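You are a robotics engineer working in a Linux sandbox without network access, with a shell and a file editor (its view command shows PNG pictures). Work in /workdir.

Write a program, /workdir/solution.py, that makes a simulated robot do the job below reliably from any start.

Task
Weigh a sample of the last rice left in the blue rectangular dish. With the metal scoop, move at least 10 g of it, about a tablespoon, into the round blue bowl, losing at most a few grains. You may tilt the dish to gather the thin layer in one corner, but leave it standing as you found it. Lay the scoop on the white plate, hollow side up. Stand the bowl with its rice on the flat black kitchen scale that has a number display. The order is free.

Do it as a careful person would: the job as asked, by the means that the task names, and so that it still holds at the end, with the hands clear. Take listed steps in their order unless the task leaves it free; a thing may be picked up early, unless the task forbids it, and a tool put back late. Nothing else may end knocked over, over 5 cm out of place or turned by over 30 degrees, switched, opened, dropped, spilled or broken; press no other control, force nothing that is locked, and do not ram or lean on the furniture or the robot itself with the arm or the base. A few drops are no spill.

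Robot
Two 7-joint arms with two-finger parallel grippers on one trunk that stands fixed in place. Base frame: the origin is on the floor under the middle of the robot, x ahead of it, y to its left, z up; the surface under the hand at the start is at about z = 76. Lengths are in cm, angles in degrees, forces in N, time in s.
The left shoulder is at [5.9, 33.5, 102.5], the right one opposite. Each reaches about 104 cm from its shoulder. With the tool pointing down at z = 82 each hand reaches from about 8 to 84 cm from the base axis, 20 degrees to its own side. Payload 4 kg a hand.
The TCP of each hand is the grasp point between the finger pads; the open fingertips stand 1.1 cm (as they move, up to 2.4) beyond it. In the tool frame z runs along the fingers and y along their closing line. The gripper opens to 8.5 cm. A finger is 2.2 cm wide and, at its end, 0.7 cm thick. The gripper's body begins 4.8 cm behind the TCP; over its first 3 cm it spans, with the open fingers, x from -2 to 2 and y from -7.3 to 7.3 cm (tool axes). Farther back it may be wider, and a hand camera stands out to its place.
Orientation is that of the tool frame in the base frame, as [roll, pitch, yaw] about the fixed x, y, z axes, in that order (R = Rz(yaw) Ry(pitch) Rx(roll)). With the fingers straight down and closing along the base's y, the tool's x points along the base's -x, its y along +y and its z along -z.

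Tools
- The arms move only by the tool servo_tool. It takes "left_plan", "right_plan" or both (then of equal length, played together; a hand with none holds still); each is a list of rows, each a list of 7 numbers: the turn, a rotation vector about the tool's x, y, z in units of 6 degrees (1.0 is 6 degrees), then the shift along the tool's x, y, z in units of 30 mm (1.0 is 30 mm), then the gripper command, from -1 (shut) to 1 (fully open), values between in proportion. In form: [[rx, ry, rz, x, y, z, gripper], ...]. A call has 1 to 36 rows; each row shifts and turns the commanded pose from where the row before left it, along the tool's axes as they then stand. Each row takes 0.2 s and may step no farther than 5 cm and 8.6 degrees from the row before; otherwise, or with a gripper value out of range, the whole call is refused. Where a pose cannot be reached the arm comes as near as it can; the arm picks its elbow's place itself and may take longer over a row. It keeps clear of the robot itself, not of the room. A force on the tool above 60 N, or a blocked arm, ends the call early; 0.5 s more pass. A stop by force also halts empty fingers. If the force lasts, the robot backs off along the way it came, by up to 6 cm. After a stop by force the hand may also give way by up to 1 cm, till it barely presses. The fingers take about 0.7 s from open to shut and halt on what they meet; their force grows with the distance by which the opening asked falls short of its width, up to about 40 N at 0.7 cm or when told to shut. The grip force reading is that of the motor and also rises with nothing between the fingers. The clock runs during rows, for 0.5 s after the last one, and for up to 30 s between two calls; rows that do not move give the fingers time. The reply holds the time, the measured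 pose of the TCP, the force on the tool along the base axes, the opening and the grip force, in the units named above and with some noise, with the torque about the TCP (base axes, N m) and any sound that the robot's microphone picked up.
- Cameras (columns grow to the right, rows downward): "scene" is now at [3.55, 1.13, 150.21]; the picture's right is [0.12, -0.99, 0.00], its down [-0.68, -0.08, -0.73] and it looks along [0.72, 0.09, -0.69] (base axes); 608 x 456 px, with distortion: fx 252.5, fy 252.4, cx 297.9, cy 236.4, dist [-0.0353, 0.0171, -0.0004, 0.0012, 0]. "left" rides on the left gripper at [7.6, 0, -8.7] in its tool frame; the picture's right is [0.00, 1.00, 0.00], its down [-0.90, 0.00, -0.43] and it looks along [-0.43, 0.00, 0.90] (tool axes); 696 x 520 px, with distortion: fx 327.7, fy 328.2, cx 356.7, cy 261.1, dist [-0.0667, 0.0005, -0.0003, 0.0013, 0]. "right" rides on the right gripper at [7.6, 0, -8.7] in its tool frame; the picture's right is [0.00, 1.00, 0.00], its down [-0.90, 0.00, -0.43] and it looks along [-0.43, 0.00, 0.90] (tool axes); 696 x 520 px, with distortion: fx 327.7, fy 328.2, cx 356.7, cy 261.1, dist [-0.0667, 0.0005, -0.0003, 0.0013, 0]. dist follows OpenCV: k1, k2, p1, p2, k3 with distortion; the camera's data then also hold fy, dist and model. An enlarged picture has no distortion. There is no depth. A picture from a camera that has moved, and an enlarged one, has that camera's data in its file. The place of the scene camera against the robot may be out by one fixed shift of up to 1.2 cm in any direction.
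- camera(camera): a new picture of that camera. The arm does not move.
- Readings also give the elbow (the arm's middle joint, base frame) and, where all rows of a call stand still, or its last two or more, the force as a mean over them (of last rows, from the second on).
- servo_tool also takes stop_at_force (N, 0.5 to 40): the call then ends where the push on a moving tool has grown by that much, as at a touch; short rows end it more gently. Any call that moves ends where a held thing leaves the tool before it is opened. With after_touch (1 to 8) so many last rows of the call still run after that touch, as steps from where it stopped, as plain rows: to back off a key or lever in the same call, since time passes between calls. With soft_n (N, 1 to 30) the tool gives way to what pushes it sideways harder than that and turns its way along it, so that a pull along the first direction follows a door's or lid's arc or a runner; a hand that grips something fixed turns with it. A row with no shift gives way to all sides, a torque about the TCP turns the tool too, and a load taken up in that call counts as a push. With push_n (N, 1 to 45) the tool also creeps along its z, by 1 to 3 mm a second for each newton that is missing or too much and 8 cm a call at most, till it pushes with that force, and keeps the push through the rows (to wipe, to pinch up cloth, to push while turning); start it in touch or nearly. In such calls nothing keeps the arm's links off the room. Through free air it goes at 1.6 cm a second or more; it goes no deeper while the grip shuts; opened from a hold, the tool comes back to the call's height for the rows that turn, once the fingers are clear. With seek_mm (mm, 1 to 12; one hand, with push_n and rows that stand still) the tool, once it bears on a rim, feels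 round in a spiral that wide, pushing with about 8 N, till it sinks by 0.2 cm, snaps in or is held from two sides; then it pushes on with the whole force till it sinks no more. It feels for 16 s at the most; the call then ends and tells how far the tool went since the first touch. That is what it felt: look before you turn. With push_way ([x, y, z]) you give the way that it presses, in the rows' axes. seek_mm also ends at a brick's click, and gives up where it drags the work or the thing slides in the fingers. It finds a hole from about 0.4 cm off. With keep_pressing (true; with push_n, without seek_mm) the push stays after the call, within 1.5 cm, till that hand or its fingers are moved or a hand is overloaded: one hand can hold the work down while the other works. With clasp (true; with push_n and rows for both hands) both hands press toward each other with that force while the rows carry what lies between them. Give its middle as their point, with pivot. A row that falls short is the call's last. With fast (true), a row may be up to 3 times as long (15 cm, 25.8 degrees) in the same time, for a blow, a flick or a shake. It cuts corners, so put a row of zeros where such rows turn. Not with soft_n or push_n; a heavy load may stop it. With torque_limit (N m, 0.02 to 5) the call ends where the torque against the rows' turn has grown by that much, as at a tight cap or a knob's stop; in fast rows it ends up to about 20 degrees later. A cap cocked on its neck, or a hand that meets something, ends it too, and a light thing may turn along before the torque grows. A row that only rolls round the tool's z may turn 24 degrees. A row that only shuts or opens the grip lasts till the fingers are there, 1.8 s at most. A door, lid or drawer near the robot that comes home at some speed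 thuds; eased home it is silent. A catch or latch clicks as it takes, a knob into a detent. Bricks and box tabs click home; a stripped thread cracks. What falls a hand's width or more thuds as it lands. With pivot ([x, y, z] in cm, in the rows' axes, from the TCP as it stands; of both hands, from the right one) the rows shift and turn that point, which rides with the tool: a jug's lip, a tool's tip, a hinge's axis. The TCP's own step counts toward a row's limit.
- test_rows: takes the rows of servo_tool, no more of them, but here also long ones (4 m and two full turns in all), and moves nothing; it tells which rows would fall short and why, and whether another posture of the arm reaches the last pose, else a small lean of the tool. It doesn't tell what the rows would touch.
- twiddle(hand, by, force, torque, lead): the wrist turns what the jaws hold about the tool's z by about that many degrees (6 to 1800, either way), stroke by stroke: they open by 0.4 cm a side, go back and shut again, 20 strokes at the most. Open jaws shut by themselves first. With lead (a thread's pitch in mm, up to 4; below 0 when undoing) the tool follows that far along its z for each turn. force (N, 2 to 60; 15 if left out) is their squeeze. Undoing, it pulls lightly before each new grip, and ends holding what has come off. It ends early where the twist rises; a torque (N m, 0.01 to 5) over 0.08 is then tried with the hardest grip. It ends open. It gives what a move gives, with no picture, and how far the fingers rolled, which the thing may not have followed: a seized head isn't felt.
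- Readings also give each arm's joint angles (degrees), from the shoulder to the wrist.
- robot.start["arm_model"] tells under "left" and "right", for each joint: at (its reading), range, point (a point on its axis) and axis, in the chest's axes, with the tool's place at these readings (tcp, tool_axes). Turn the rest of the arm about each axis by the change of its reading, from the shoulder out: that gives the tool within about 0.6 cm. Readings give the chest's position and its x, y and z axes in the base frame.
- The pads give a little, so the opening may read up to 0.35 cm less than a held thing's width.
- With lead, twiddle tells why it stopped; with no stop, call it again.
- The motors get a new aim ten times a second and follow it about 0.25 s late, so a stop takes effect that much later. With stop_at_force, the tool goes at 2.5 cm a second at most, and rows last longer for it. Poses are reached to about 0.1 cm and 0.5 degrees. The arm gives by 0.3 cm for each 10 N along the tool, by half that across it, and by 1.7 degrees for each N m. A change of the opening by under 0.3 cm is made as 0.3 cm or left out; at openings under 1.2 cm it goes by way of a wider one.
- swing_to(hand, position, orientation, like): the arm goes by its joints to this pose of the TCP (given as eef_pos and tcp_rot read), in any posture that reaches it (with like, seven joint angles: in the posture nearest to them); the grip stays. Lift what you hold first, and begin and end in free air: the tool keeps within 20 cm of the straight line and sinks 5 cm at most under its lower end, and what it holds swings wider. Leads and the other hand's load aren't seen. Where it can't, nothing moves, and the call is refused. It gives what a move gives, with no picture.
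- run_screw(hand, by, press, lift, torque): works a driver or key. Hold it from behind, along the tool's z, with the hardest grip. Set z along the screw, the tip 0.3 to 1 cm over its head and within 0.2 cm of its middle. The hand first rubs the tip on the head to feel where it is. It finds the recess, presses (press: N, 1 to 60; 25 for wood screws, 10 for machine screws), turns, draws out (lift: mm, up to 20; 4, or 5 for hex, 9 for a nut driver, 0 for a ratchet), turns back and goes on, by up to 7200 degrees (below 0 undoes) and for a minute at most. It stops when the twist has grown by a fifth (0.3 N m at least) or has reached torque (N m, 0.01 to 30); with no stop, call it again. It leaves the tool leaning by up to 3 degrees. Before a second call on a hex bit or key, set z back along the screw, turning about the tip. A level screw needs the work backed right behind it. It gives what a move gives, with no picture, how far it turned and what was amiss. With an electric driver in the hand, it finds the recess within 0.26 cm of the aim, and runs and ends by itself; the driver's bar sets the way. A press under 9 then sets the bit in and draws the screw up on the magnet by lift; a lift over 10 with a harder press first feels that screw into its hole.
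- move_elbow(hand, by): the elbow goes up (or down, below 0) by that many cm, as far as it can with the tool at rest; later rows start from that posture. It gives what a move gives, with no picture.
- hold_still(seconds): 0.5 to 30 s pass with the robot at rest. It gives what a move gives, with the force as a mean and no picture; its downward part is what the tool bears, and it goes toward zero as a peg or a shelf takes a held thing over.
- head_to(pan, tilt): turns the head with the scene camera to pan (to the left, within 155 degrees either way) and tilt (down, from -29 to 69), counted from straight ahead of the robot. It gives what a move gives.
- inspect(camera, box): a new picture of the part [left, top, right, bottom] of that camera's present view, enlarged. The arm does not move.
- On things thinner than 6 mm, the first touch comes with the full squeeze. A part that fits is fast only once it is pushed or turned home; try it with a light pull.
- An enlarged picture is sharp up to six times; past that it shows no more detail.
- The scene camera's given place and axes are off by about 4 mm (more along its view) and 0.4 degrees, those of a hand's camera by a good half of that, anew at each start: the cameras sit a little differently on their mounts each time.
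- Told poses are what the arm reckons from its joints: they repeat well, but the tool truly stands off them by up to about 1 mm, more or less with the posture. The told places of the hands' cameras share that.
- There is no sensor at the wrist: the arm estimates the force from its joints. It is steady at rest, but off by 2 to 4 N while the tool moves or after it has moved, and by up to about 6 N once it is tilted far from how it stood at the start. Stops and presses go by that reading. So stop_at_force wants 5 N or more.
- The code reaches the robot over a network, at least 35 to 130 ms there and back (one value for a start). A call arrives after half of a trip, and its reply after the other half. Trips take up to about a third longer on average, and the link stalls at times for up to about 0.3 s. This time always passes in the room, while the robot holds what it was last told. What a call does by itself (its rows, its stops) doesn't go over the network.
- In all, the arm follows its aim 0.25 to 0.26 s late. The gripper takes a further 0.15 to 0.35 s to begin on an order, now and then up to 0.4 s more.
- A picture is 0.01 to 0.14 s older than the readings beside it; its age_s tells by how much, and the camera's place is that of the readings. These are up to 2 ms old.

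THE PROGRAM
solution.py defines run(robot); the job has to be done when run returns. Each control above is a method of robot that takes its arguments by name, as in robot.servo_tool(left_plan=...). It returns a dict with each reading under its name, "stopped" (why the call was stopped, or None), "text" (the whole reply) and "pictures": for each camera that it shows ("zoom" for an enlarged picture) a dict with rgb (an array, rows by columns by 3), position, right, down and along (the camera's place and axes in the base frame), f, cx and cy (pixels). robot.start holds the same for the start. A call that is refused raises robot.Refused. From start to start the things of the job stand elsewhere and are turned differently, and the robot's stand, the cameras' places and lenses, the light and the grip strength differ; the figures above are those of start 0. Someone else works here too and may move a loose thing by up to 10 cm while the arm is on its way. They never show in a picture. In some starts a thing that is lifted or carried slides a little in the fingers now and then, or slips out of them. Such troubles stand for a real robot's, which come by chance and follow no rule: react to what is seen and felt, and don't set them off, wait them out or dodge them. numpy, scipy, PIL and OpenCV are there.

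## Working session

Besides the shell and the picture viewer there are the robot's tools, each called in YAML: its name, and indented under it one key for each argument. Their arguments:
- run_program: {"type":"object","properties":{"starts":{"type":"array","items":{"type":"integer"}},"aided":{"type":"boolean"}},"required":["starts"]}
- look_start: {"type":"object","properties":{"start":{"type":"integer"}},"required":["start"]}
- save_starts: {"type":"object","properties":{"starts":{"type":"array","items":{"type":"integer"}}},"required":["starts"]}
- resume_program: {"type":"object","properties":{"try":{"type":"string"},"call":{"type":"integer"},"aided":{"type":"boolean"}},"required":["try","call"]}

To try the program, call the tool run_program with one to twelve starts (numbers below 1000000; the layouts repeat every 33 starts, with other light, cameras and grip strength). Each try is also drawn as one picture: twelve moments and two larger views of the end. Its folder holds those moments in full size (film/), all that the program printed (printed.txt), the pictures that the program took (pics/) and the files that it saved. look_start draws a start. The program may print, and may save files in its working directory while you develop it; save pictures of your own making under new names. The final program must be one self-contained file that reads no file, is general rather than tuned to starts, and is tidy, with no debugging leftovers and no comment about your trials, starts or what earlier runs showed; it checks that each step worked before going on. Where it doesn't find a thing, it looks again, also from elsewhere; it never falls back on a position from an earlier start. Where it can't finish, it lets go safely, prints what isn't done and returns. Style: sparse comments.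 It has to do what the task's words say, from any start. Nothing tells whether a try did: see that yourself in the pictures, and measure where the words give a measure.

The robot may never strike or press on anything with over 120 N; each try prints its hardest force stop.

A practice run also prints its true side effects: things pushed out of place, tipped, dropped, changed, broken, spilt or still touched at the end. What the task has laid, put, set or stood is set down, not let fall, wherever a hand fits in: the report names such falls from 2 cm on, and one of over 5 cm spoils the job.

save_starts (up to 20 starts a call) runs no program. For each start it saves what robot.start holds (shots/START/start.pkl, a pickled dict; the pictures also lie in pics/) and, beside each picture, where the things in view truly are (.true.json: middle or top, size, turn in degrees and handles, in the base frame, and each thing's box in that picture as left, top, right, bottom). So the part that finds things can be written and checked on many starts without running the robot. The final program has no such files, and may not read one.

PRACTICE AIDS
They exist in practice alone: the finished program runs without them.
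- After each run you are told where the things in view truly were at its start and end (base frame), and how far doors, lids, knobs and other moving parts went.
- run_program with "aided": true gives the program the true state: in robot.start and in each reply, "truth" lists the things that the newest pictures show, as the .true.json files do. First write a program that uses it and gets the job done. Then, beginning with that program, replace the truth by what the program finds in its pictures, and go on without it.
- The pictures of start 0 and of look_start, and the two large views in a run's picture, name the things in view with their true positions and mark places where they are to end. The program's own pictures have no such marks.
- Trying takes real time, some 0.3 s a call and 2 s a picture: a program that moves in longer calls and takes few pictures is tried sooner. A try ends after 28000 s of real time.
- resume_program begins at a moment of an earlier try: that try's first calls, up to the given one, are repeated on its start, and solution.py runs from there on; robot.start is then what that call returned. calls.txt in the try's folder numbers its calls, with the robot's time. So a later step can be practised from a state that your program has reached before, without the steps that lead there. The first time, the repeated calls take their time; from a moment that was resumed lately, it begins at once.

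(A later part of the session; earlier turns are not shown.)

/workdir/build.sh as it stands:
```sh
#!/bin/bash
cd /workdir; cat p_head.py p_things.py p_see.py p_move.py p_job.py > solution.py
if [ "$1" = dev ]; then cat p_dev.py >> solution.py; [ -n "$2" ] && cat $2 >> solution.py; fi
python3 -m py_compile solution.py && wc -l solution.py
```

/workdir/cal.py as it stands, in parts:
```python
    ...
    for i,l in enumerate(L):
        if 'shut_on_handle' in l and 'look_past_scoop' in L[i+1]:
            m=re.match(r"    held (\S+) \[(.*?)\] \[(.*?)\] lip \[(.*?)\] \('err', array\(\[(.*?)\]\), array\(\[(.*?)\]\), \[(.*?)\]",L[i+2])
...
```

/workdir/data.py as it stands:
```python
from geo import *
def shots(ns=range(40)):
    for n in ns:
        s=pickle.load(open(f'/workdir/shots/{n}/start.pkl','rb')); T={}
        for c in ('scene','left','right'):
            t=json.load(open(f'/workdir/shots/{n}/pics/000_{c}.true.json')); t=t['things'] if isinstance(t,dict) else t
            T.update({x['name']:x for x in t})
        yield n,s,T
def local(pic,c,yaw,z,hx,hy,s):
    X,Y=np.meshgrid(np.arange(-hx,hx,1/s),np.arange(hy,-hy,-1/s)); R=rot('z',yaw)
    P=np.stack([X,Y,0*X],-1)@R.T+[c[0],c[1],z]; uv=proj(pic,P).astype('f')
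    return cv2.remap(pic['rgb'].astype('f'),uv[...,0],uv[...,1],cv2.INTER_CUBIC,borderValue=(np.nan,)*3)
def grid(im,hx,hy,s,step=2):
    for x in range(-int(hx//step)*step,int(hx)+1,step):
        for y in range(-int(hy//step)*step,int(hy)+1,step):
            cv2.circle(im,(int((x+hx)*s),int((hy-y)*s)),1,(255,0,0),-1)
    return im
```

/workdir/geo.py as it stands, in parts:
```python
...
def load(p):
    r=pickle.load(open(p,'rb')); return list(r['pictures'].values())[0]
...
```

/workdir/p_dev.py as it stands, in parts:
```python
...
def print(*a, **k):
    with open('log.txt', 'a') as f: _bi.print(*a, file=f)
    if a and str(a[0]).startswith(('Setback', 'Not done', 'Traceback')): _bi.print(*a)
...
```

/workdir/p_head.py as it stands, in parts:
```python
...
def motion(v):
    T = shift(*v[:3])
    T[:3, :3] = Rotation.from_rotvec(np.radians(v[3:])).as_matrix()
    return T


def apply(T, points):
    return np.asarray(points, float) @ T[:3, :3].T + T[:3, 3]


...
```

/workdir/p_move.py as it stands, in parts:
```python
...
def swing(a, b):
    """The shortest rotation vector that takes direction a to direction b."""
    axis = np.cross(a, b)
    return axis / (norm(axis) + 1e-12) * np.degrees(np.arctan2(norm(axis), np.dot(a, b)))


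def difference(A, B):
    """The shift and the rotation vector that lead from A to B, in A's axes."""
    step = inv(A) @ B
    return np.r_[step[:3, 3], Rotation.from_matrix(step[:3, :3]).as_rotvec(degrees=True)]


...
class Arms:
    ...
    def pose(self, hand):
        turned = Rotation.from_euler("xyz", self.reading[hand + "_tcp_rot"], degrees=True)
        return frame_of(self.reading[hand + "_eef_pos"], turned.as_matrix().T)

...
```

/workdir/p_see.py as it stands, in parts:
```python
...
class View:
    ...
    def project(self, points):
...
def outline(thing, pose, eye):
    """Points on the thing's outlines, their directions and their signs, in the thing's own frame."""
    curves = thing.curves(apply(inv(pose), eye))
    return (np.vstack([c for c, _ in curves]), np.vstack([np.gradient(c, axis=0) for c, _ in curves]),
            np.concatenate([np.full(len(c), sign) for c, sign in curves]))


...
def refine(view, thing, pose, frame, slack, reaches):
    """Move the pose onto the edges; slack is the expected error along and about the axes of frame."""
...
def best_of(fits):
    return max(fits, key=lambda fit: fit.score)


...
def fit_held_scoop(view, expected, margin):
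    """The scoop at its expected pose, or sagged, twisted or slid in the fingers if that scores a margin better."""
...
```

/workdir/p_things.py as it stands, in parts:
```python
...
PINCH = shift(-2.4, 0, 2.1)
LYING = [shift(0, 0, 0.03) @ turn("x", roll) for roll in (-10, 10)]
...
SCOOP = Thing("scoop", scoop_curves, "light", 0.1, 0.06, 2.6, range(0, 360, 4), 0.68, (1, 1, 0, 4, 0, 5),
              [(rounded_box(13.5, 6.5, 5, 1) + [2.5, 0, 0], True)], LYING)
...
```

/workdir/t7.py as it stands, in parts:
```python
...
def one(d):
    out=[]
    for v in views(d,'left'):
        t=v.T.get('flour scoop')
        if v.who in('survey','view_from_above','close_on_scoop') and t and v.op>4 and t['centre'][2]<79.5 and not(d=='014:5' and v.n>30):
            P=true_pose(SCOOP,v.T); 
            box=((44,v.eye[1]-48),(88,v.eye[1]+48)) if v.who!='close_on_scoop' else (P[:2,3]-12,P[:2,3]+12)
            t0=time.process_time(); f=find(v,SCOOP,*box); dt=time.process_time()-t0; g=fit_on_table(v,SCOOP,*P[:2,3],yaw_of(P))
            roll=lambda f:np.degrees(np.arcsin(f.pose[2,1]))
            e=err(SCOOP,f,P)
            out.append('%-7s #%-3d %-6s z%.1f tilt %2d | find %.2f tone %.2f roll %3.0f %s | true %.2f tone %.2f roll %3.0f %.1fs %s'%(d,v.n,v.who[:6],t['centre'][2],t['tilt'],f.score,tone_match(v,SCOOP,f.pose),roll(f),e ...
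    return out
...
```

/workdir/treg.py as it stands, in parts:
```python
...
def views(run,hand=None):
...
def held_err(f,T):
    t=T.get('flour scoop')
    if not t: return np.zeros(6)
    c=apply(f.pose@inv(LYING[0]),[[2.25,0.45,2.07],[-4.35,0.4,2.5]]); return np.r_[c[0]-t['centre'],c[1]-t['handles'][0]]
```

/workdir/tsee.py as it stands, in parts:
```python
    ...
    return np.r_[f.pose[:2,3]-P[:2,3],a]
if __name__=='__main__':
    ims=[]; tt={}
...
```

```bash
cd /workdir && cat treg.py tr.py; ls *.py | tr '\n' ' '; python3 - <<'E'
import pickle
r=pickle.load(open('/workdir/runs/025_start216/c047.pkl','rb')); t=r['truth']; t=t['things'] if isinstance(t,dict) else t
print([x for x in t if 'scoop' in x['name']])
E
```

```text
from tsee import *
import glob,re,os
np.set_printoptions(precision=1,suppress=True,linewidth=200)
def campose(p):
    T=np.eye(4); T[:3,:3]=np.c_[p['right'],p['down'],p['along']]; T[:3,3]=p['position']; return T
def views(run,hand=None):
    d=(glob.glob('/workdir/runs/%s_*'%run) or glob.glob('/workdir/runs/%s_start%s'%tuple(run.split(':'))))[0]; st=pickle.load(open(d+'/start.pkl','rb')) if os.path.exists(d+'/start.pkl') else None
    st=st or pickle.load(open('/workdir/shots/%s/start.pkl'%d.split('start')[-1],'rb'))
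    last=st; who={int(m[1]):m[2] for m in re.finditer(r'^#(\d+) (\S+) \{',open(d+('/log.txt' if os.path.exists(d+'/log.txt') else '/printed.txt')).read(),re.M)}
    for f in sorted(glob.glob(d+'/[cs][0-9][0-9][0-9].pkl'),key=lambda f:f[-7:]):
        r=pickle.load(open(f,'rb'))
        if 'left_opening' in r: last=r
        if not r.get('pictures'): continue
        h=list(r['pictures'])[0]
        if h not in('left','right') or hand and h!=hand: continue
        p=r['pictures'][h]; v=View(p); v.tool=campose(p)@inv(inv(rpose(st,h))@campose(st['pictures'][h])); v.op=last[h+'_opening']; hide_fingers(v,v.tool,v.op)
        v.n=int(f[-7:-4]); v.who=who.get(v.n,''); v.hand=h; v.T=truth(r) if r.get('truth') else {}
        yield v
def held_err(f,T):
    t=T.get('flour scoop')
    if not t: return np.zeros(6)
    c=apply(f.pose@inv(LYING[0]),[[2.25,0.45,2.07],[-4.35,0.4,2.5]]); return np.r_[c[0]-t['centre'],c[1]-t['handles'][0]]
import sys,pickle,glob
run,st,a,b=sys.argv[1:5]; names=sys.argv[5:] or ['flour scoop']
for n in range(int(a),int(b)+1):
    for f in glob.glob(f'runs/{run}_start{st}/[cs]{n:03d}.pkl'):
        r=pickle.load(open(f,'rb')); t=r.get('truth')
        if t:
            th={x['name']:x for x in (t['things'] if isinstance(t,dict) else t)}
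            print(n,r.get('clock'),[(k,th[k].get('centre'),th[k].get('yaw'),th[k].get('tilt')) for k in names if k in th])
        else: print(n,r.get('clock'),'-')
body.py cal.py cm.py cz.py data.py dry.py e1.py e2.py e3.py ed1.py ends.py exp1.py fitscoop.py geo.py gl.py kin.py lib0.py mont.py moves.py p_dev.py p_head.py p_job.py p_move.py p_see.py p_things.py rows_of.py scoopm.py slips.py solution.py summ.py t1.py t10.py t11.py t12.py t13.py t14.py t15.py t16.py t2.py t3.py t4.py t5.py t6.py t7.py t8.py t9.py thand.py tr.py treg.py tsee.py x1.py x2.py [{'name': 'flour scoop', 'centre': [59.4, 15.8, 90.5], 'size': [21.9, 7.5, 4.1], 'yaw': 92.0, 'tilt': 25, 'foot_top_z': [83.7, 97.3], 'handles': [[59.0, 21.7, 93.4]]}]
```

```bash
cd /workdir && ./build.sh && cat tsee.py && cat > t17.py <<'E'
from treg import *
import sys
def true_fits(v):
    t=v.T['flour scoop']; c=np.array(t['centre']); h=np.array(t['handles'][0])
    out=[]
    a=np.array([2.25,0.45,2.07]); b=np.array([-4.35,0.4,2.5])
    for roll in range(-180,180,10):
        T=motion([0,0,0,*swing(a-b,c-h)])@motion([0,0,0,*((a-b)/norm(a-b)*roll)])
        T[:3,3]=c-T[:3,:3]@a; P=T@LYING[0]
        if (inv(v.tool)@P)[0,2]<0.2: continue
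        out.append(refine(v,SCOOP,P,P@PINCH,[0.25,0.25,0.25,6,1.5,1.5],(9,6,4,3)))
    return best_of(out)
def draw(v,fits,cols):
    im=cv2.resize(v.rgb,None,fx=2,fy=2,interpolation=cv2.INTER_CUBIC)
    for f,c in zip(fits,cols):
        for p in v.project(apply(f.pose,outline(SCOOP,f.pose,v.eye)[0])): cv2.circle(im,(int(2*p[0]+.5),int(2*p[1]+.5)),2,c,-1)
    return im[40:760,420:1020].copy()
if __name__=='__main__':
    ims=[]
    for run,ns in (('025:216',(47,49,56,63)),('024:202',(12,18))):
        g=None; 
        for v in views(run,'left'):
            if v.who!='look_past_scoop': continue
            if g is None or v.n in ():g=None
            tf=true_fits(v)
            if g is None: g=inv(v.tool)@tf.pose; first=g
            f=fit_held_scoop(v,v.tool@g,0.13); g=inv(v.tool)@f.pose
            d=lambda f:difference(first@PINCH,inv(v.tool)@f.pose@PINCH)
            print(run,v.n,'op',v.op,'fit %.2f'%f.score,d(f),held_err(f,v.T),'| true %.2f'%tf.score,d(tf),held_err(tf,v.T))
            if v.n in ns: im=draw(v,[f,tf],[(255,0,0),(0,255,0)]); cv2.putText(im,'%s %d'%(run,v.n),(5,25),0,.9,(255,0,0),2); ims.append(im)
            if v.n>=max(ns): break
    cv2.imwrite('v/a.png',np.vstack([np.hstack(ims[:3]),np.hstack(ims[3:])])[...,::-1])
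E
python3 t17.py
```

```text
1325 solution.py
from data import shots, tile, save, cv2, np, pickle, load, truth, pose as rpose
import time,sys
exec(''.join(open(f'/workdir/p_{n}.py').read() for n in ('head','things','see')))
def overlay(view,fits,s=1):
    im=(view.rgb*(0.6+0.4*view.free[...,None])).astype('uint8'); im[...,1]=np.where(view.free<1,np.minimum(im[...,1].astype(int)+40,255),im[...,1])
    im=cv2.resize(im,None,fx=s,fy=s,interpolation=cv2.INTER_CUBIC)
    for th,f in fits:
        for c,_ in th.curves(apply(inv(f.pose),view.eye)):
            uv=(view.project(apply(f.pose,c))+.5)*s-.5
            for p in uv: cv2.circle(im,(int(np.clip(p[0],-99,9999)*16),int(np.clip(p[1],-99,9999)*16)),16,(255,0,0),-1,cv2.LINE_AA,4)
    return im
def true_pose(th,T):
    k={'dish':'oven dish','bowl':'cereal bowl','plate':'side plate','scale':'kitchen scale','scoop':'flour scoop','sandwich press handle':'sandwich press plate'}[th.name]
    if k not in T: return None
    t=T[k]; c=t['centre']
    if th is BAR: return standing(*t['handles'][0][:2])
    if th is SCOOP: return standing(c[0],c[1],t['yaw']+180)@shift(-2.25,-0.45,0)@LYING[0]
    return standing(c[0],c[1],t['yaw']+(90 if th is SCALE else 0))
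def err(th,f,P):
    if P is None: return np.array([np.nan]*3)
    a=wrap(yaw_of(f.pose)-yaw_of(P)); a=0 if len(th.yaws)==1 else wrap(2*a)/2 if th is DISH else a
    return np.r_[f.pose[:2,3]-P[:2,3],a]
if __name__=='__main__':
    ims=[]; tt={}
    for n,s,T in shots():
        out='%2d'%n
        for h,things in (('left',(PLATE,SCOOP)),('right',(DISH,BOWL,SCALE,BAR))):
            v=View(s['pictures'][h]); hide_fingers(v,rpose(s,h),8.5); fits=[]
            for th in things:
                t0=time.process_time(); f=find(v,th,(46,0 if h=='left' else -62),(80,75 if h=='left' else 22)); tt[th.name]=time.process_time()-t0; fits.append((th,f))
                e=err(th,f,true_pose(th,T)); out+=' | %s %.2f %.2f %5.1f %5.1f %4.0f%s'%(th.name[:3],f.score,f.seen,*e,'*' if norm(e[:2])>1.2 or abs(e[2])>5 else ' ')
            if n in eval(sys.argv[1]): ims.append(overlay(v,fits))
        print(out)
    print(tt); save('/workdir/v/a.png',tile(ims,3))Traceback (most recent call last):
  File "/workdir/t17.py", line 25, in <module>
    tf=true_fits(v)
  File "/workdir/t17.py", line 8, in true_fits
    T=motion([0,0,0,*swing(a-b,c-h)])@motion([0,0,0,*((a-b)/norm(a-b)*roll)])
                     ^^^^^
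NameError: name 'swing' is not defined. Did you mean: 'ring'?
```

View /workdir/v/a.png

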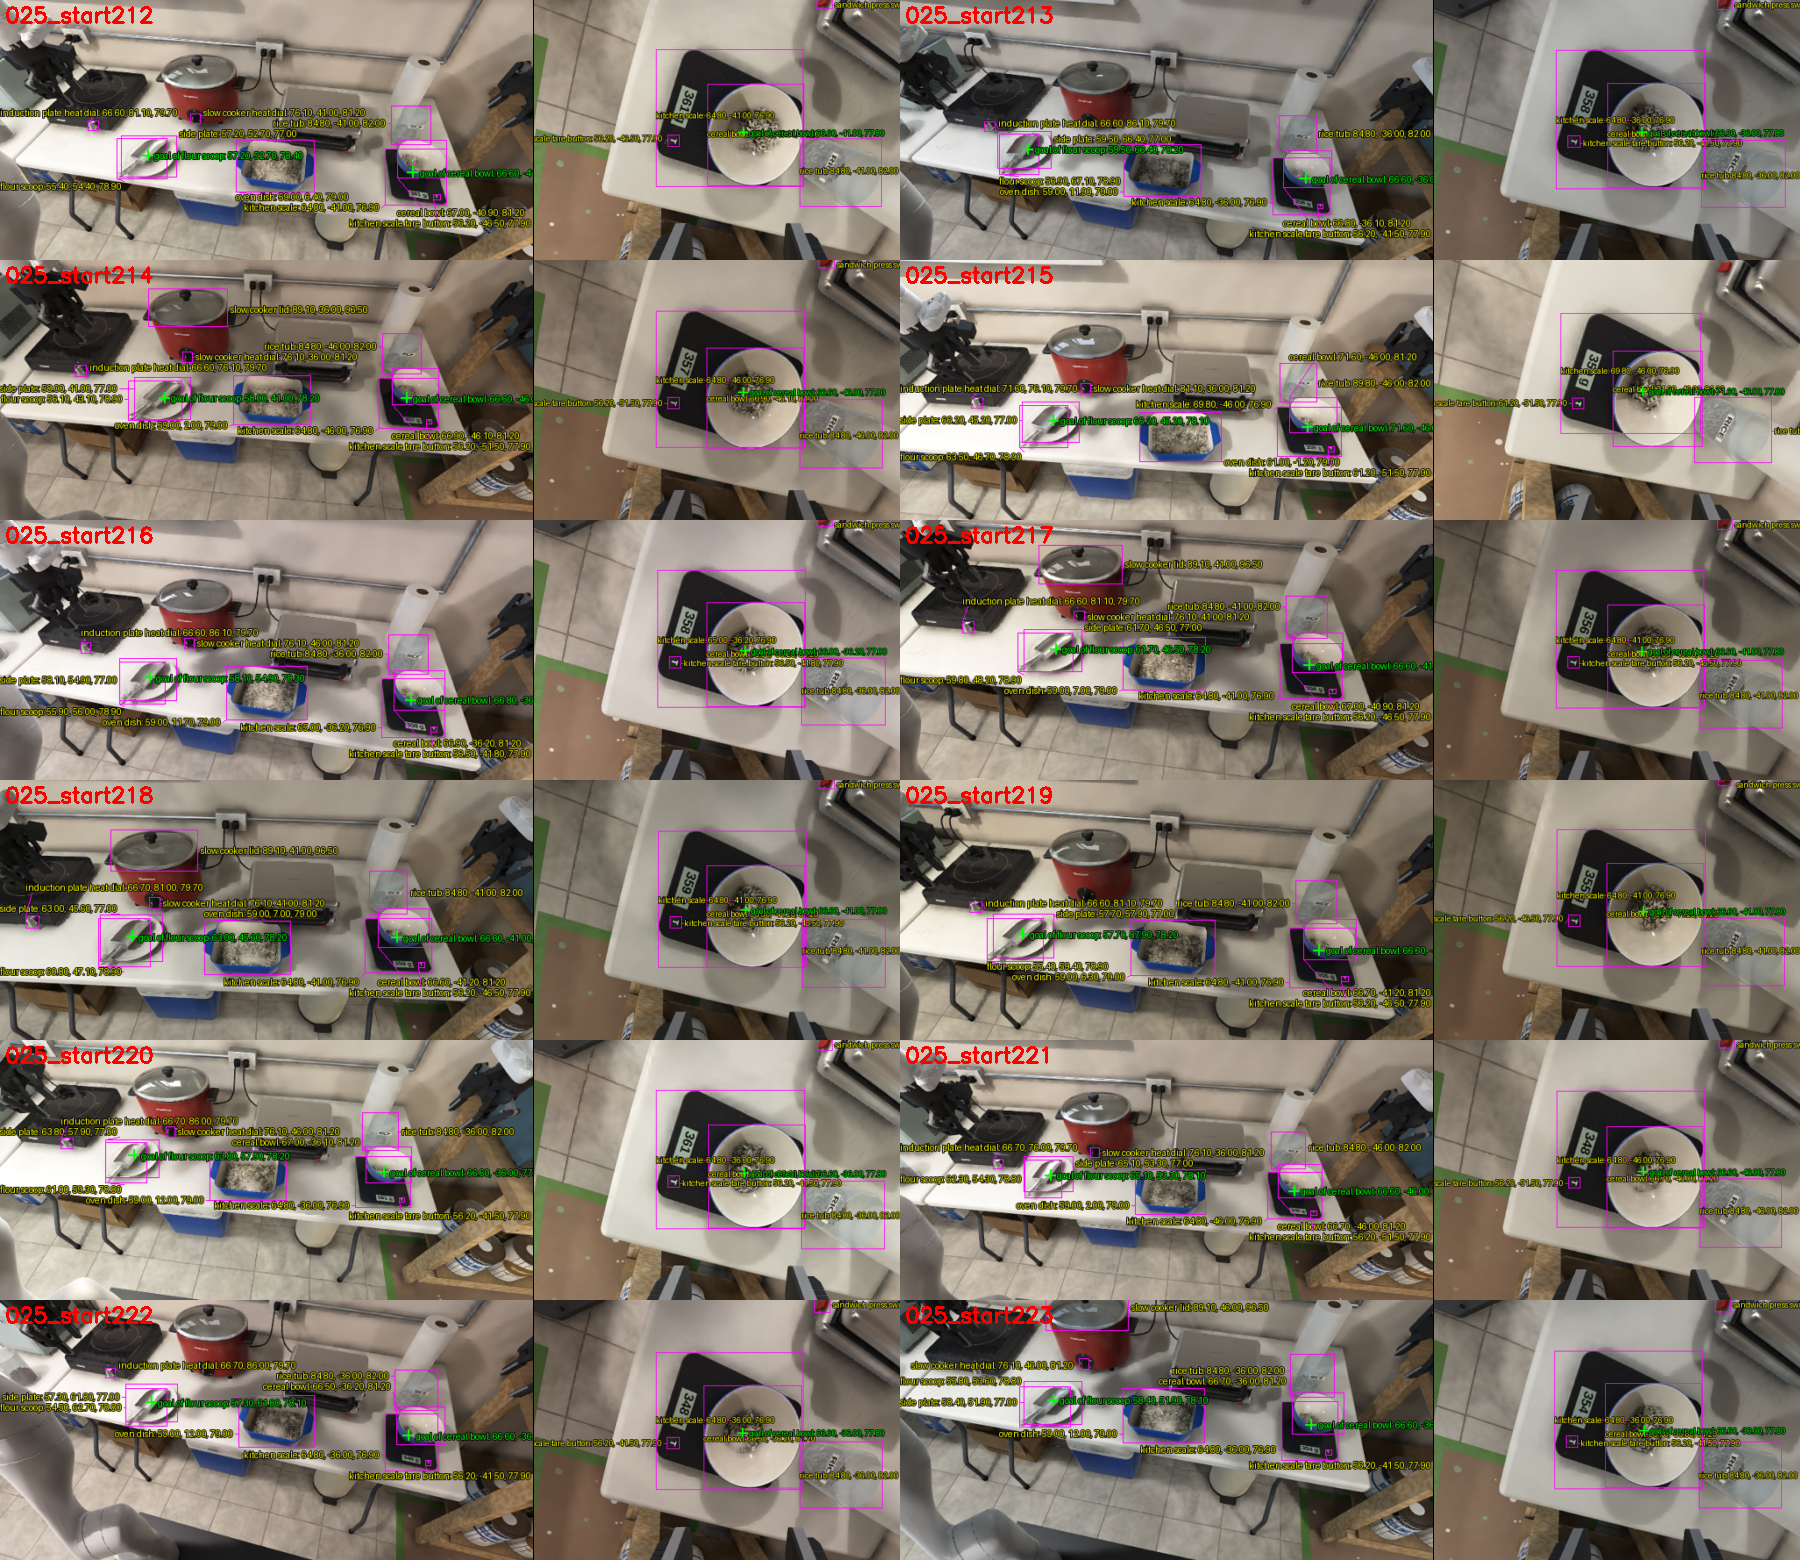

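```bash
cd /workdir && sed -i "s#^import sys#import sys\nexec(open('/workdir/p_move.py').read())#" t17.py && python3 t17.py
```

```text
025:216 40 op 2.04 fit 0.95 [ 0.   0.  -0.  -0.   0.  -0.1] [ 0.  -0.  -0.2  0.1  0.1 -0.1] | true 0.82 [ 0. -0.  0. -0. -0.  0.] [ 0.  -0.  -0.2  0.1  0.1 -0.1]
025:216 43 op 2.04 fit 0.84 [ 0.1  0.  -0.  -0.1 -0.2 -0. ] [ 0.1 -0.  -0.2  0.2  0.1 -0.2] | true 0.73 [ 0.  -0.1  0.1 -0.3  0.1  0.6] [ 0.  -0.  -0.1  0.1  0.1 -0.1]
025:216 47 op 2.04 fit 0.70 [-0.6  0.3  0.5 -1.5 17.4  1.1] [0.  0.2 0.8 0.4 0.1 1.1] | true 0.75 [-0.1  0.1 -0.5  1.4 15.4  3.6] [ 0.  -0.1 -0.1  0.1 -0.1 -0. ]
025:216 49 op 2.04 fit 0.82 [-0.5  0.4  0.3 -1.1 17.6  2. ] [0.2 0.3 0.6 0.5 0.3 0.8] | true 0.79 [-0.1  0.2 -0.6  1.  15.9  3.4] [ 0.1 -0.2 -0.1  0.1 -0.1 -0.1]
025:216 53 op 2.04 fit 0.90 [-0.6  0.3  0.4 -2.  17.6  1.6] [-0.1  0.8 -0.  -0.5  1.  -0.1] | true 0.79 [-0.2  0.2 -0.5  2.2 16.   2.7] [-0.1 -0.1 -0.  -0.2 -0.1  0. ]
025:216 56 op 1.9 fit 0.75 [-0.8  0.3  0.6 -1.5 17.6  1.4] [0.  0.1 1.5 0.6 0.3 1.4] | true 0.79 [-0.3  0.1 -0.9 -2.5 17.8  5.9] [-0.  -0.1 -0.1  0.   0.  -0.1]
025:216 60 op 1.8 fit 0.72 [-1.2  0.3  1.  -3.  19.8  3.9] [0.2 1.  1.3 0.5 0.9 1.9] | true 0.75 [-0.5 -0.  -0.7 -6.8 13.5  6.5] [-0.1  0.1  0.1 -0.1  0.1  0.1]
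025:216 63 op 1.8 fit 0.78 [-1.2  0.3  1.1 -3.7 19.6  4.1] [0.2 0.7 1.4 0.4 0.6 2.1] | true 0.72 [-0.4  0.2 -0.8 -3.  14.5  4.9] [ 0.1 -0.1 -0.1  0.1 -0.  -0. ]
024:202 9 op 2.05 fit 1.00 [ 0.   0.   0.   0.   0.1 -0.1] [ 0.   0.  -0.2  0.   0.  -0. ] | true 0.87 [ 0.  0.  0.  0.  0. -0.] [ 0.   0.  -0.2  0.   0.  -0. ]
024:202 12 op 1.96 fit 0.69 [ -1.    0.1  -0.1 -11.7  13.9   0.1] [-0.4 -0.1  1.2  0.3  0.3  0.9] | true 0.77 [-0.4  0.2 -1.1 -3.  18.8  4.4] [ 0.2  0.1 -0.2  0.2  0.1 -0.1]
024:202 14 op 1.96 fit 0.63 [-0.9  0.  -0.  -9.6 15.3  0.6] [-0.6  0.3  1.   0.1  0.3  0.9] | true 0.76 [-0.4  0.2 -1.1 -4.5 18.1  5.2] [ 0.1 -0.1 -0.2  0.2 -0.1 -0.1]
024:202 18 op 1.72 fit 0.62 [ -2.4   0.3   0.6 -49.5  -8.5   7.4] [0.6 2.1 2.4 0.5 2.1 0.9] | true 0.72 [-0.4  0.2 -1.3 -9.1  7.2  4.1] [ 0.2 -0.2 -0.2  0.2 -0.1 -0.2]
```

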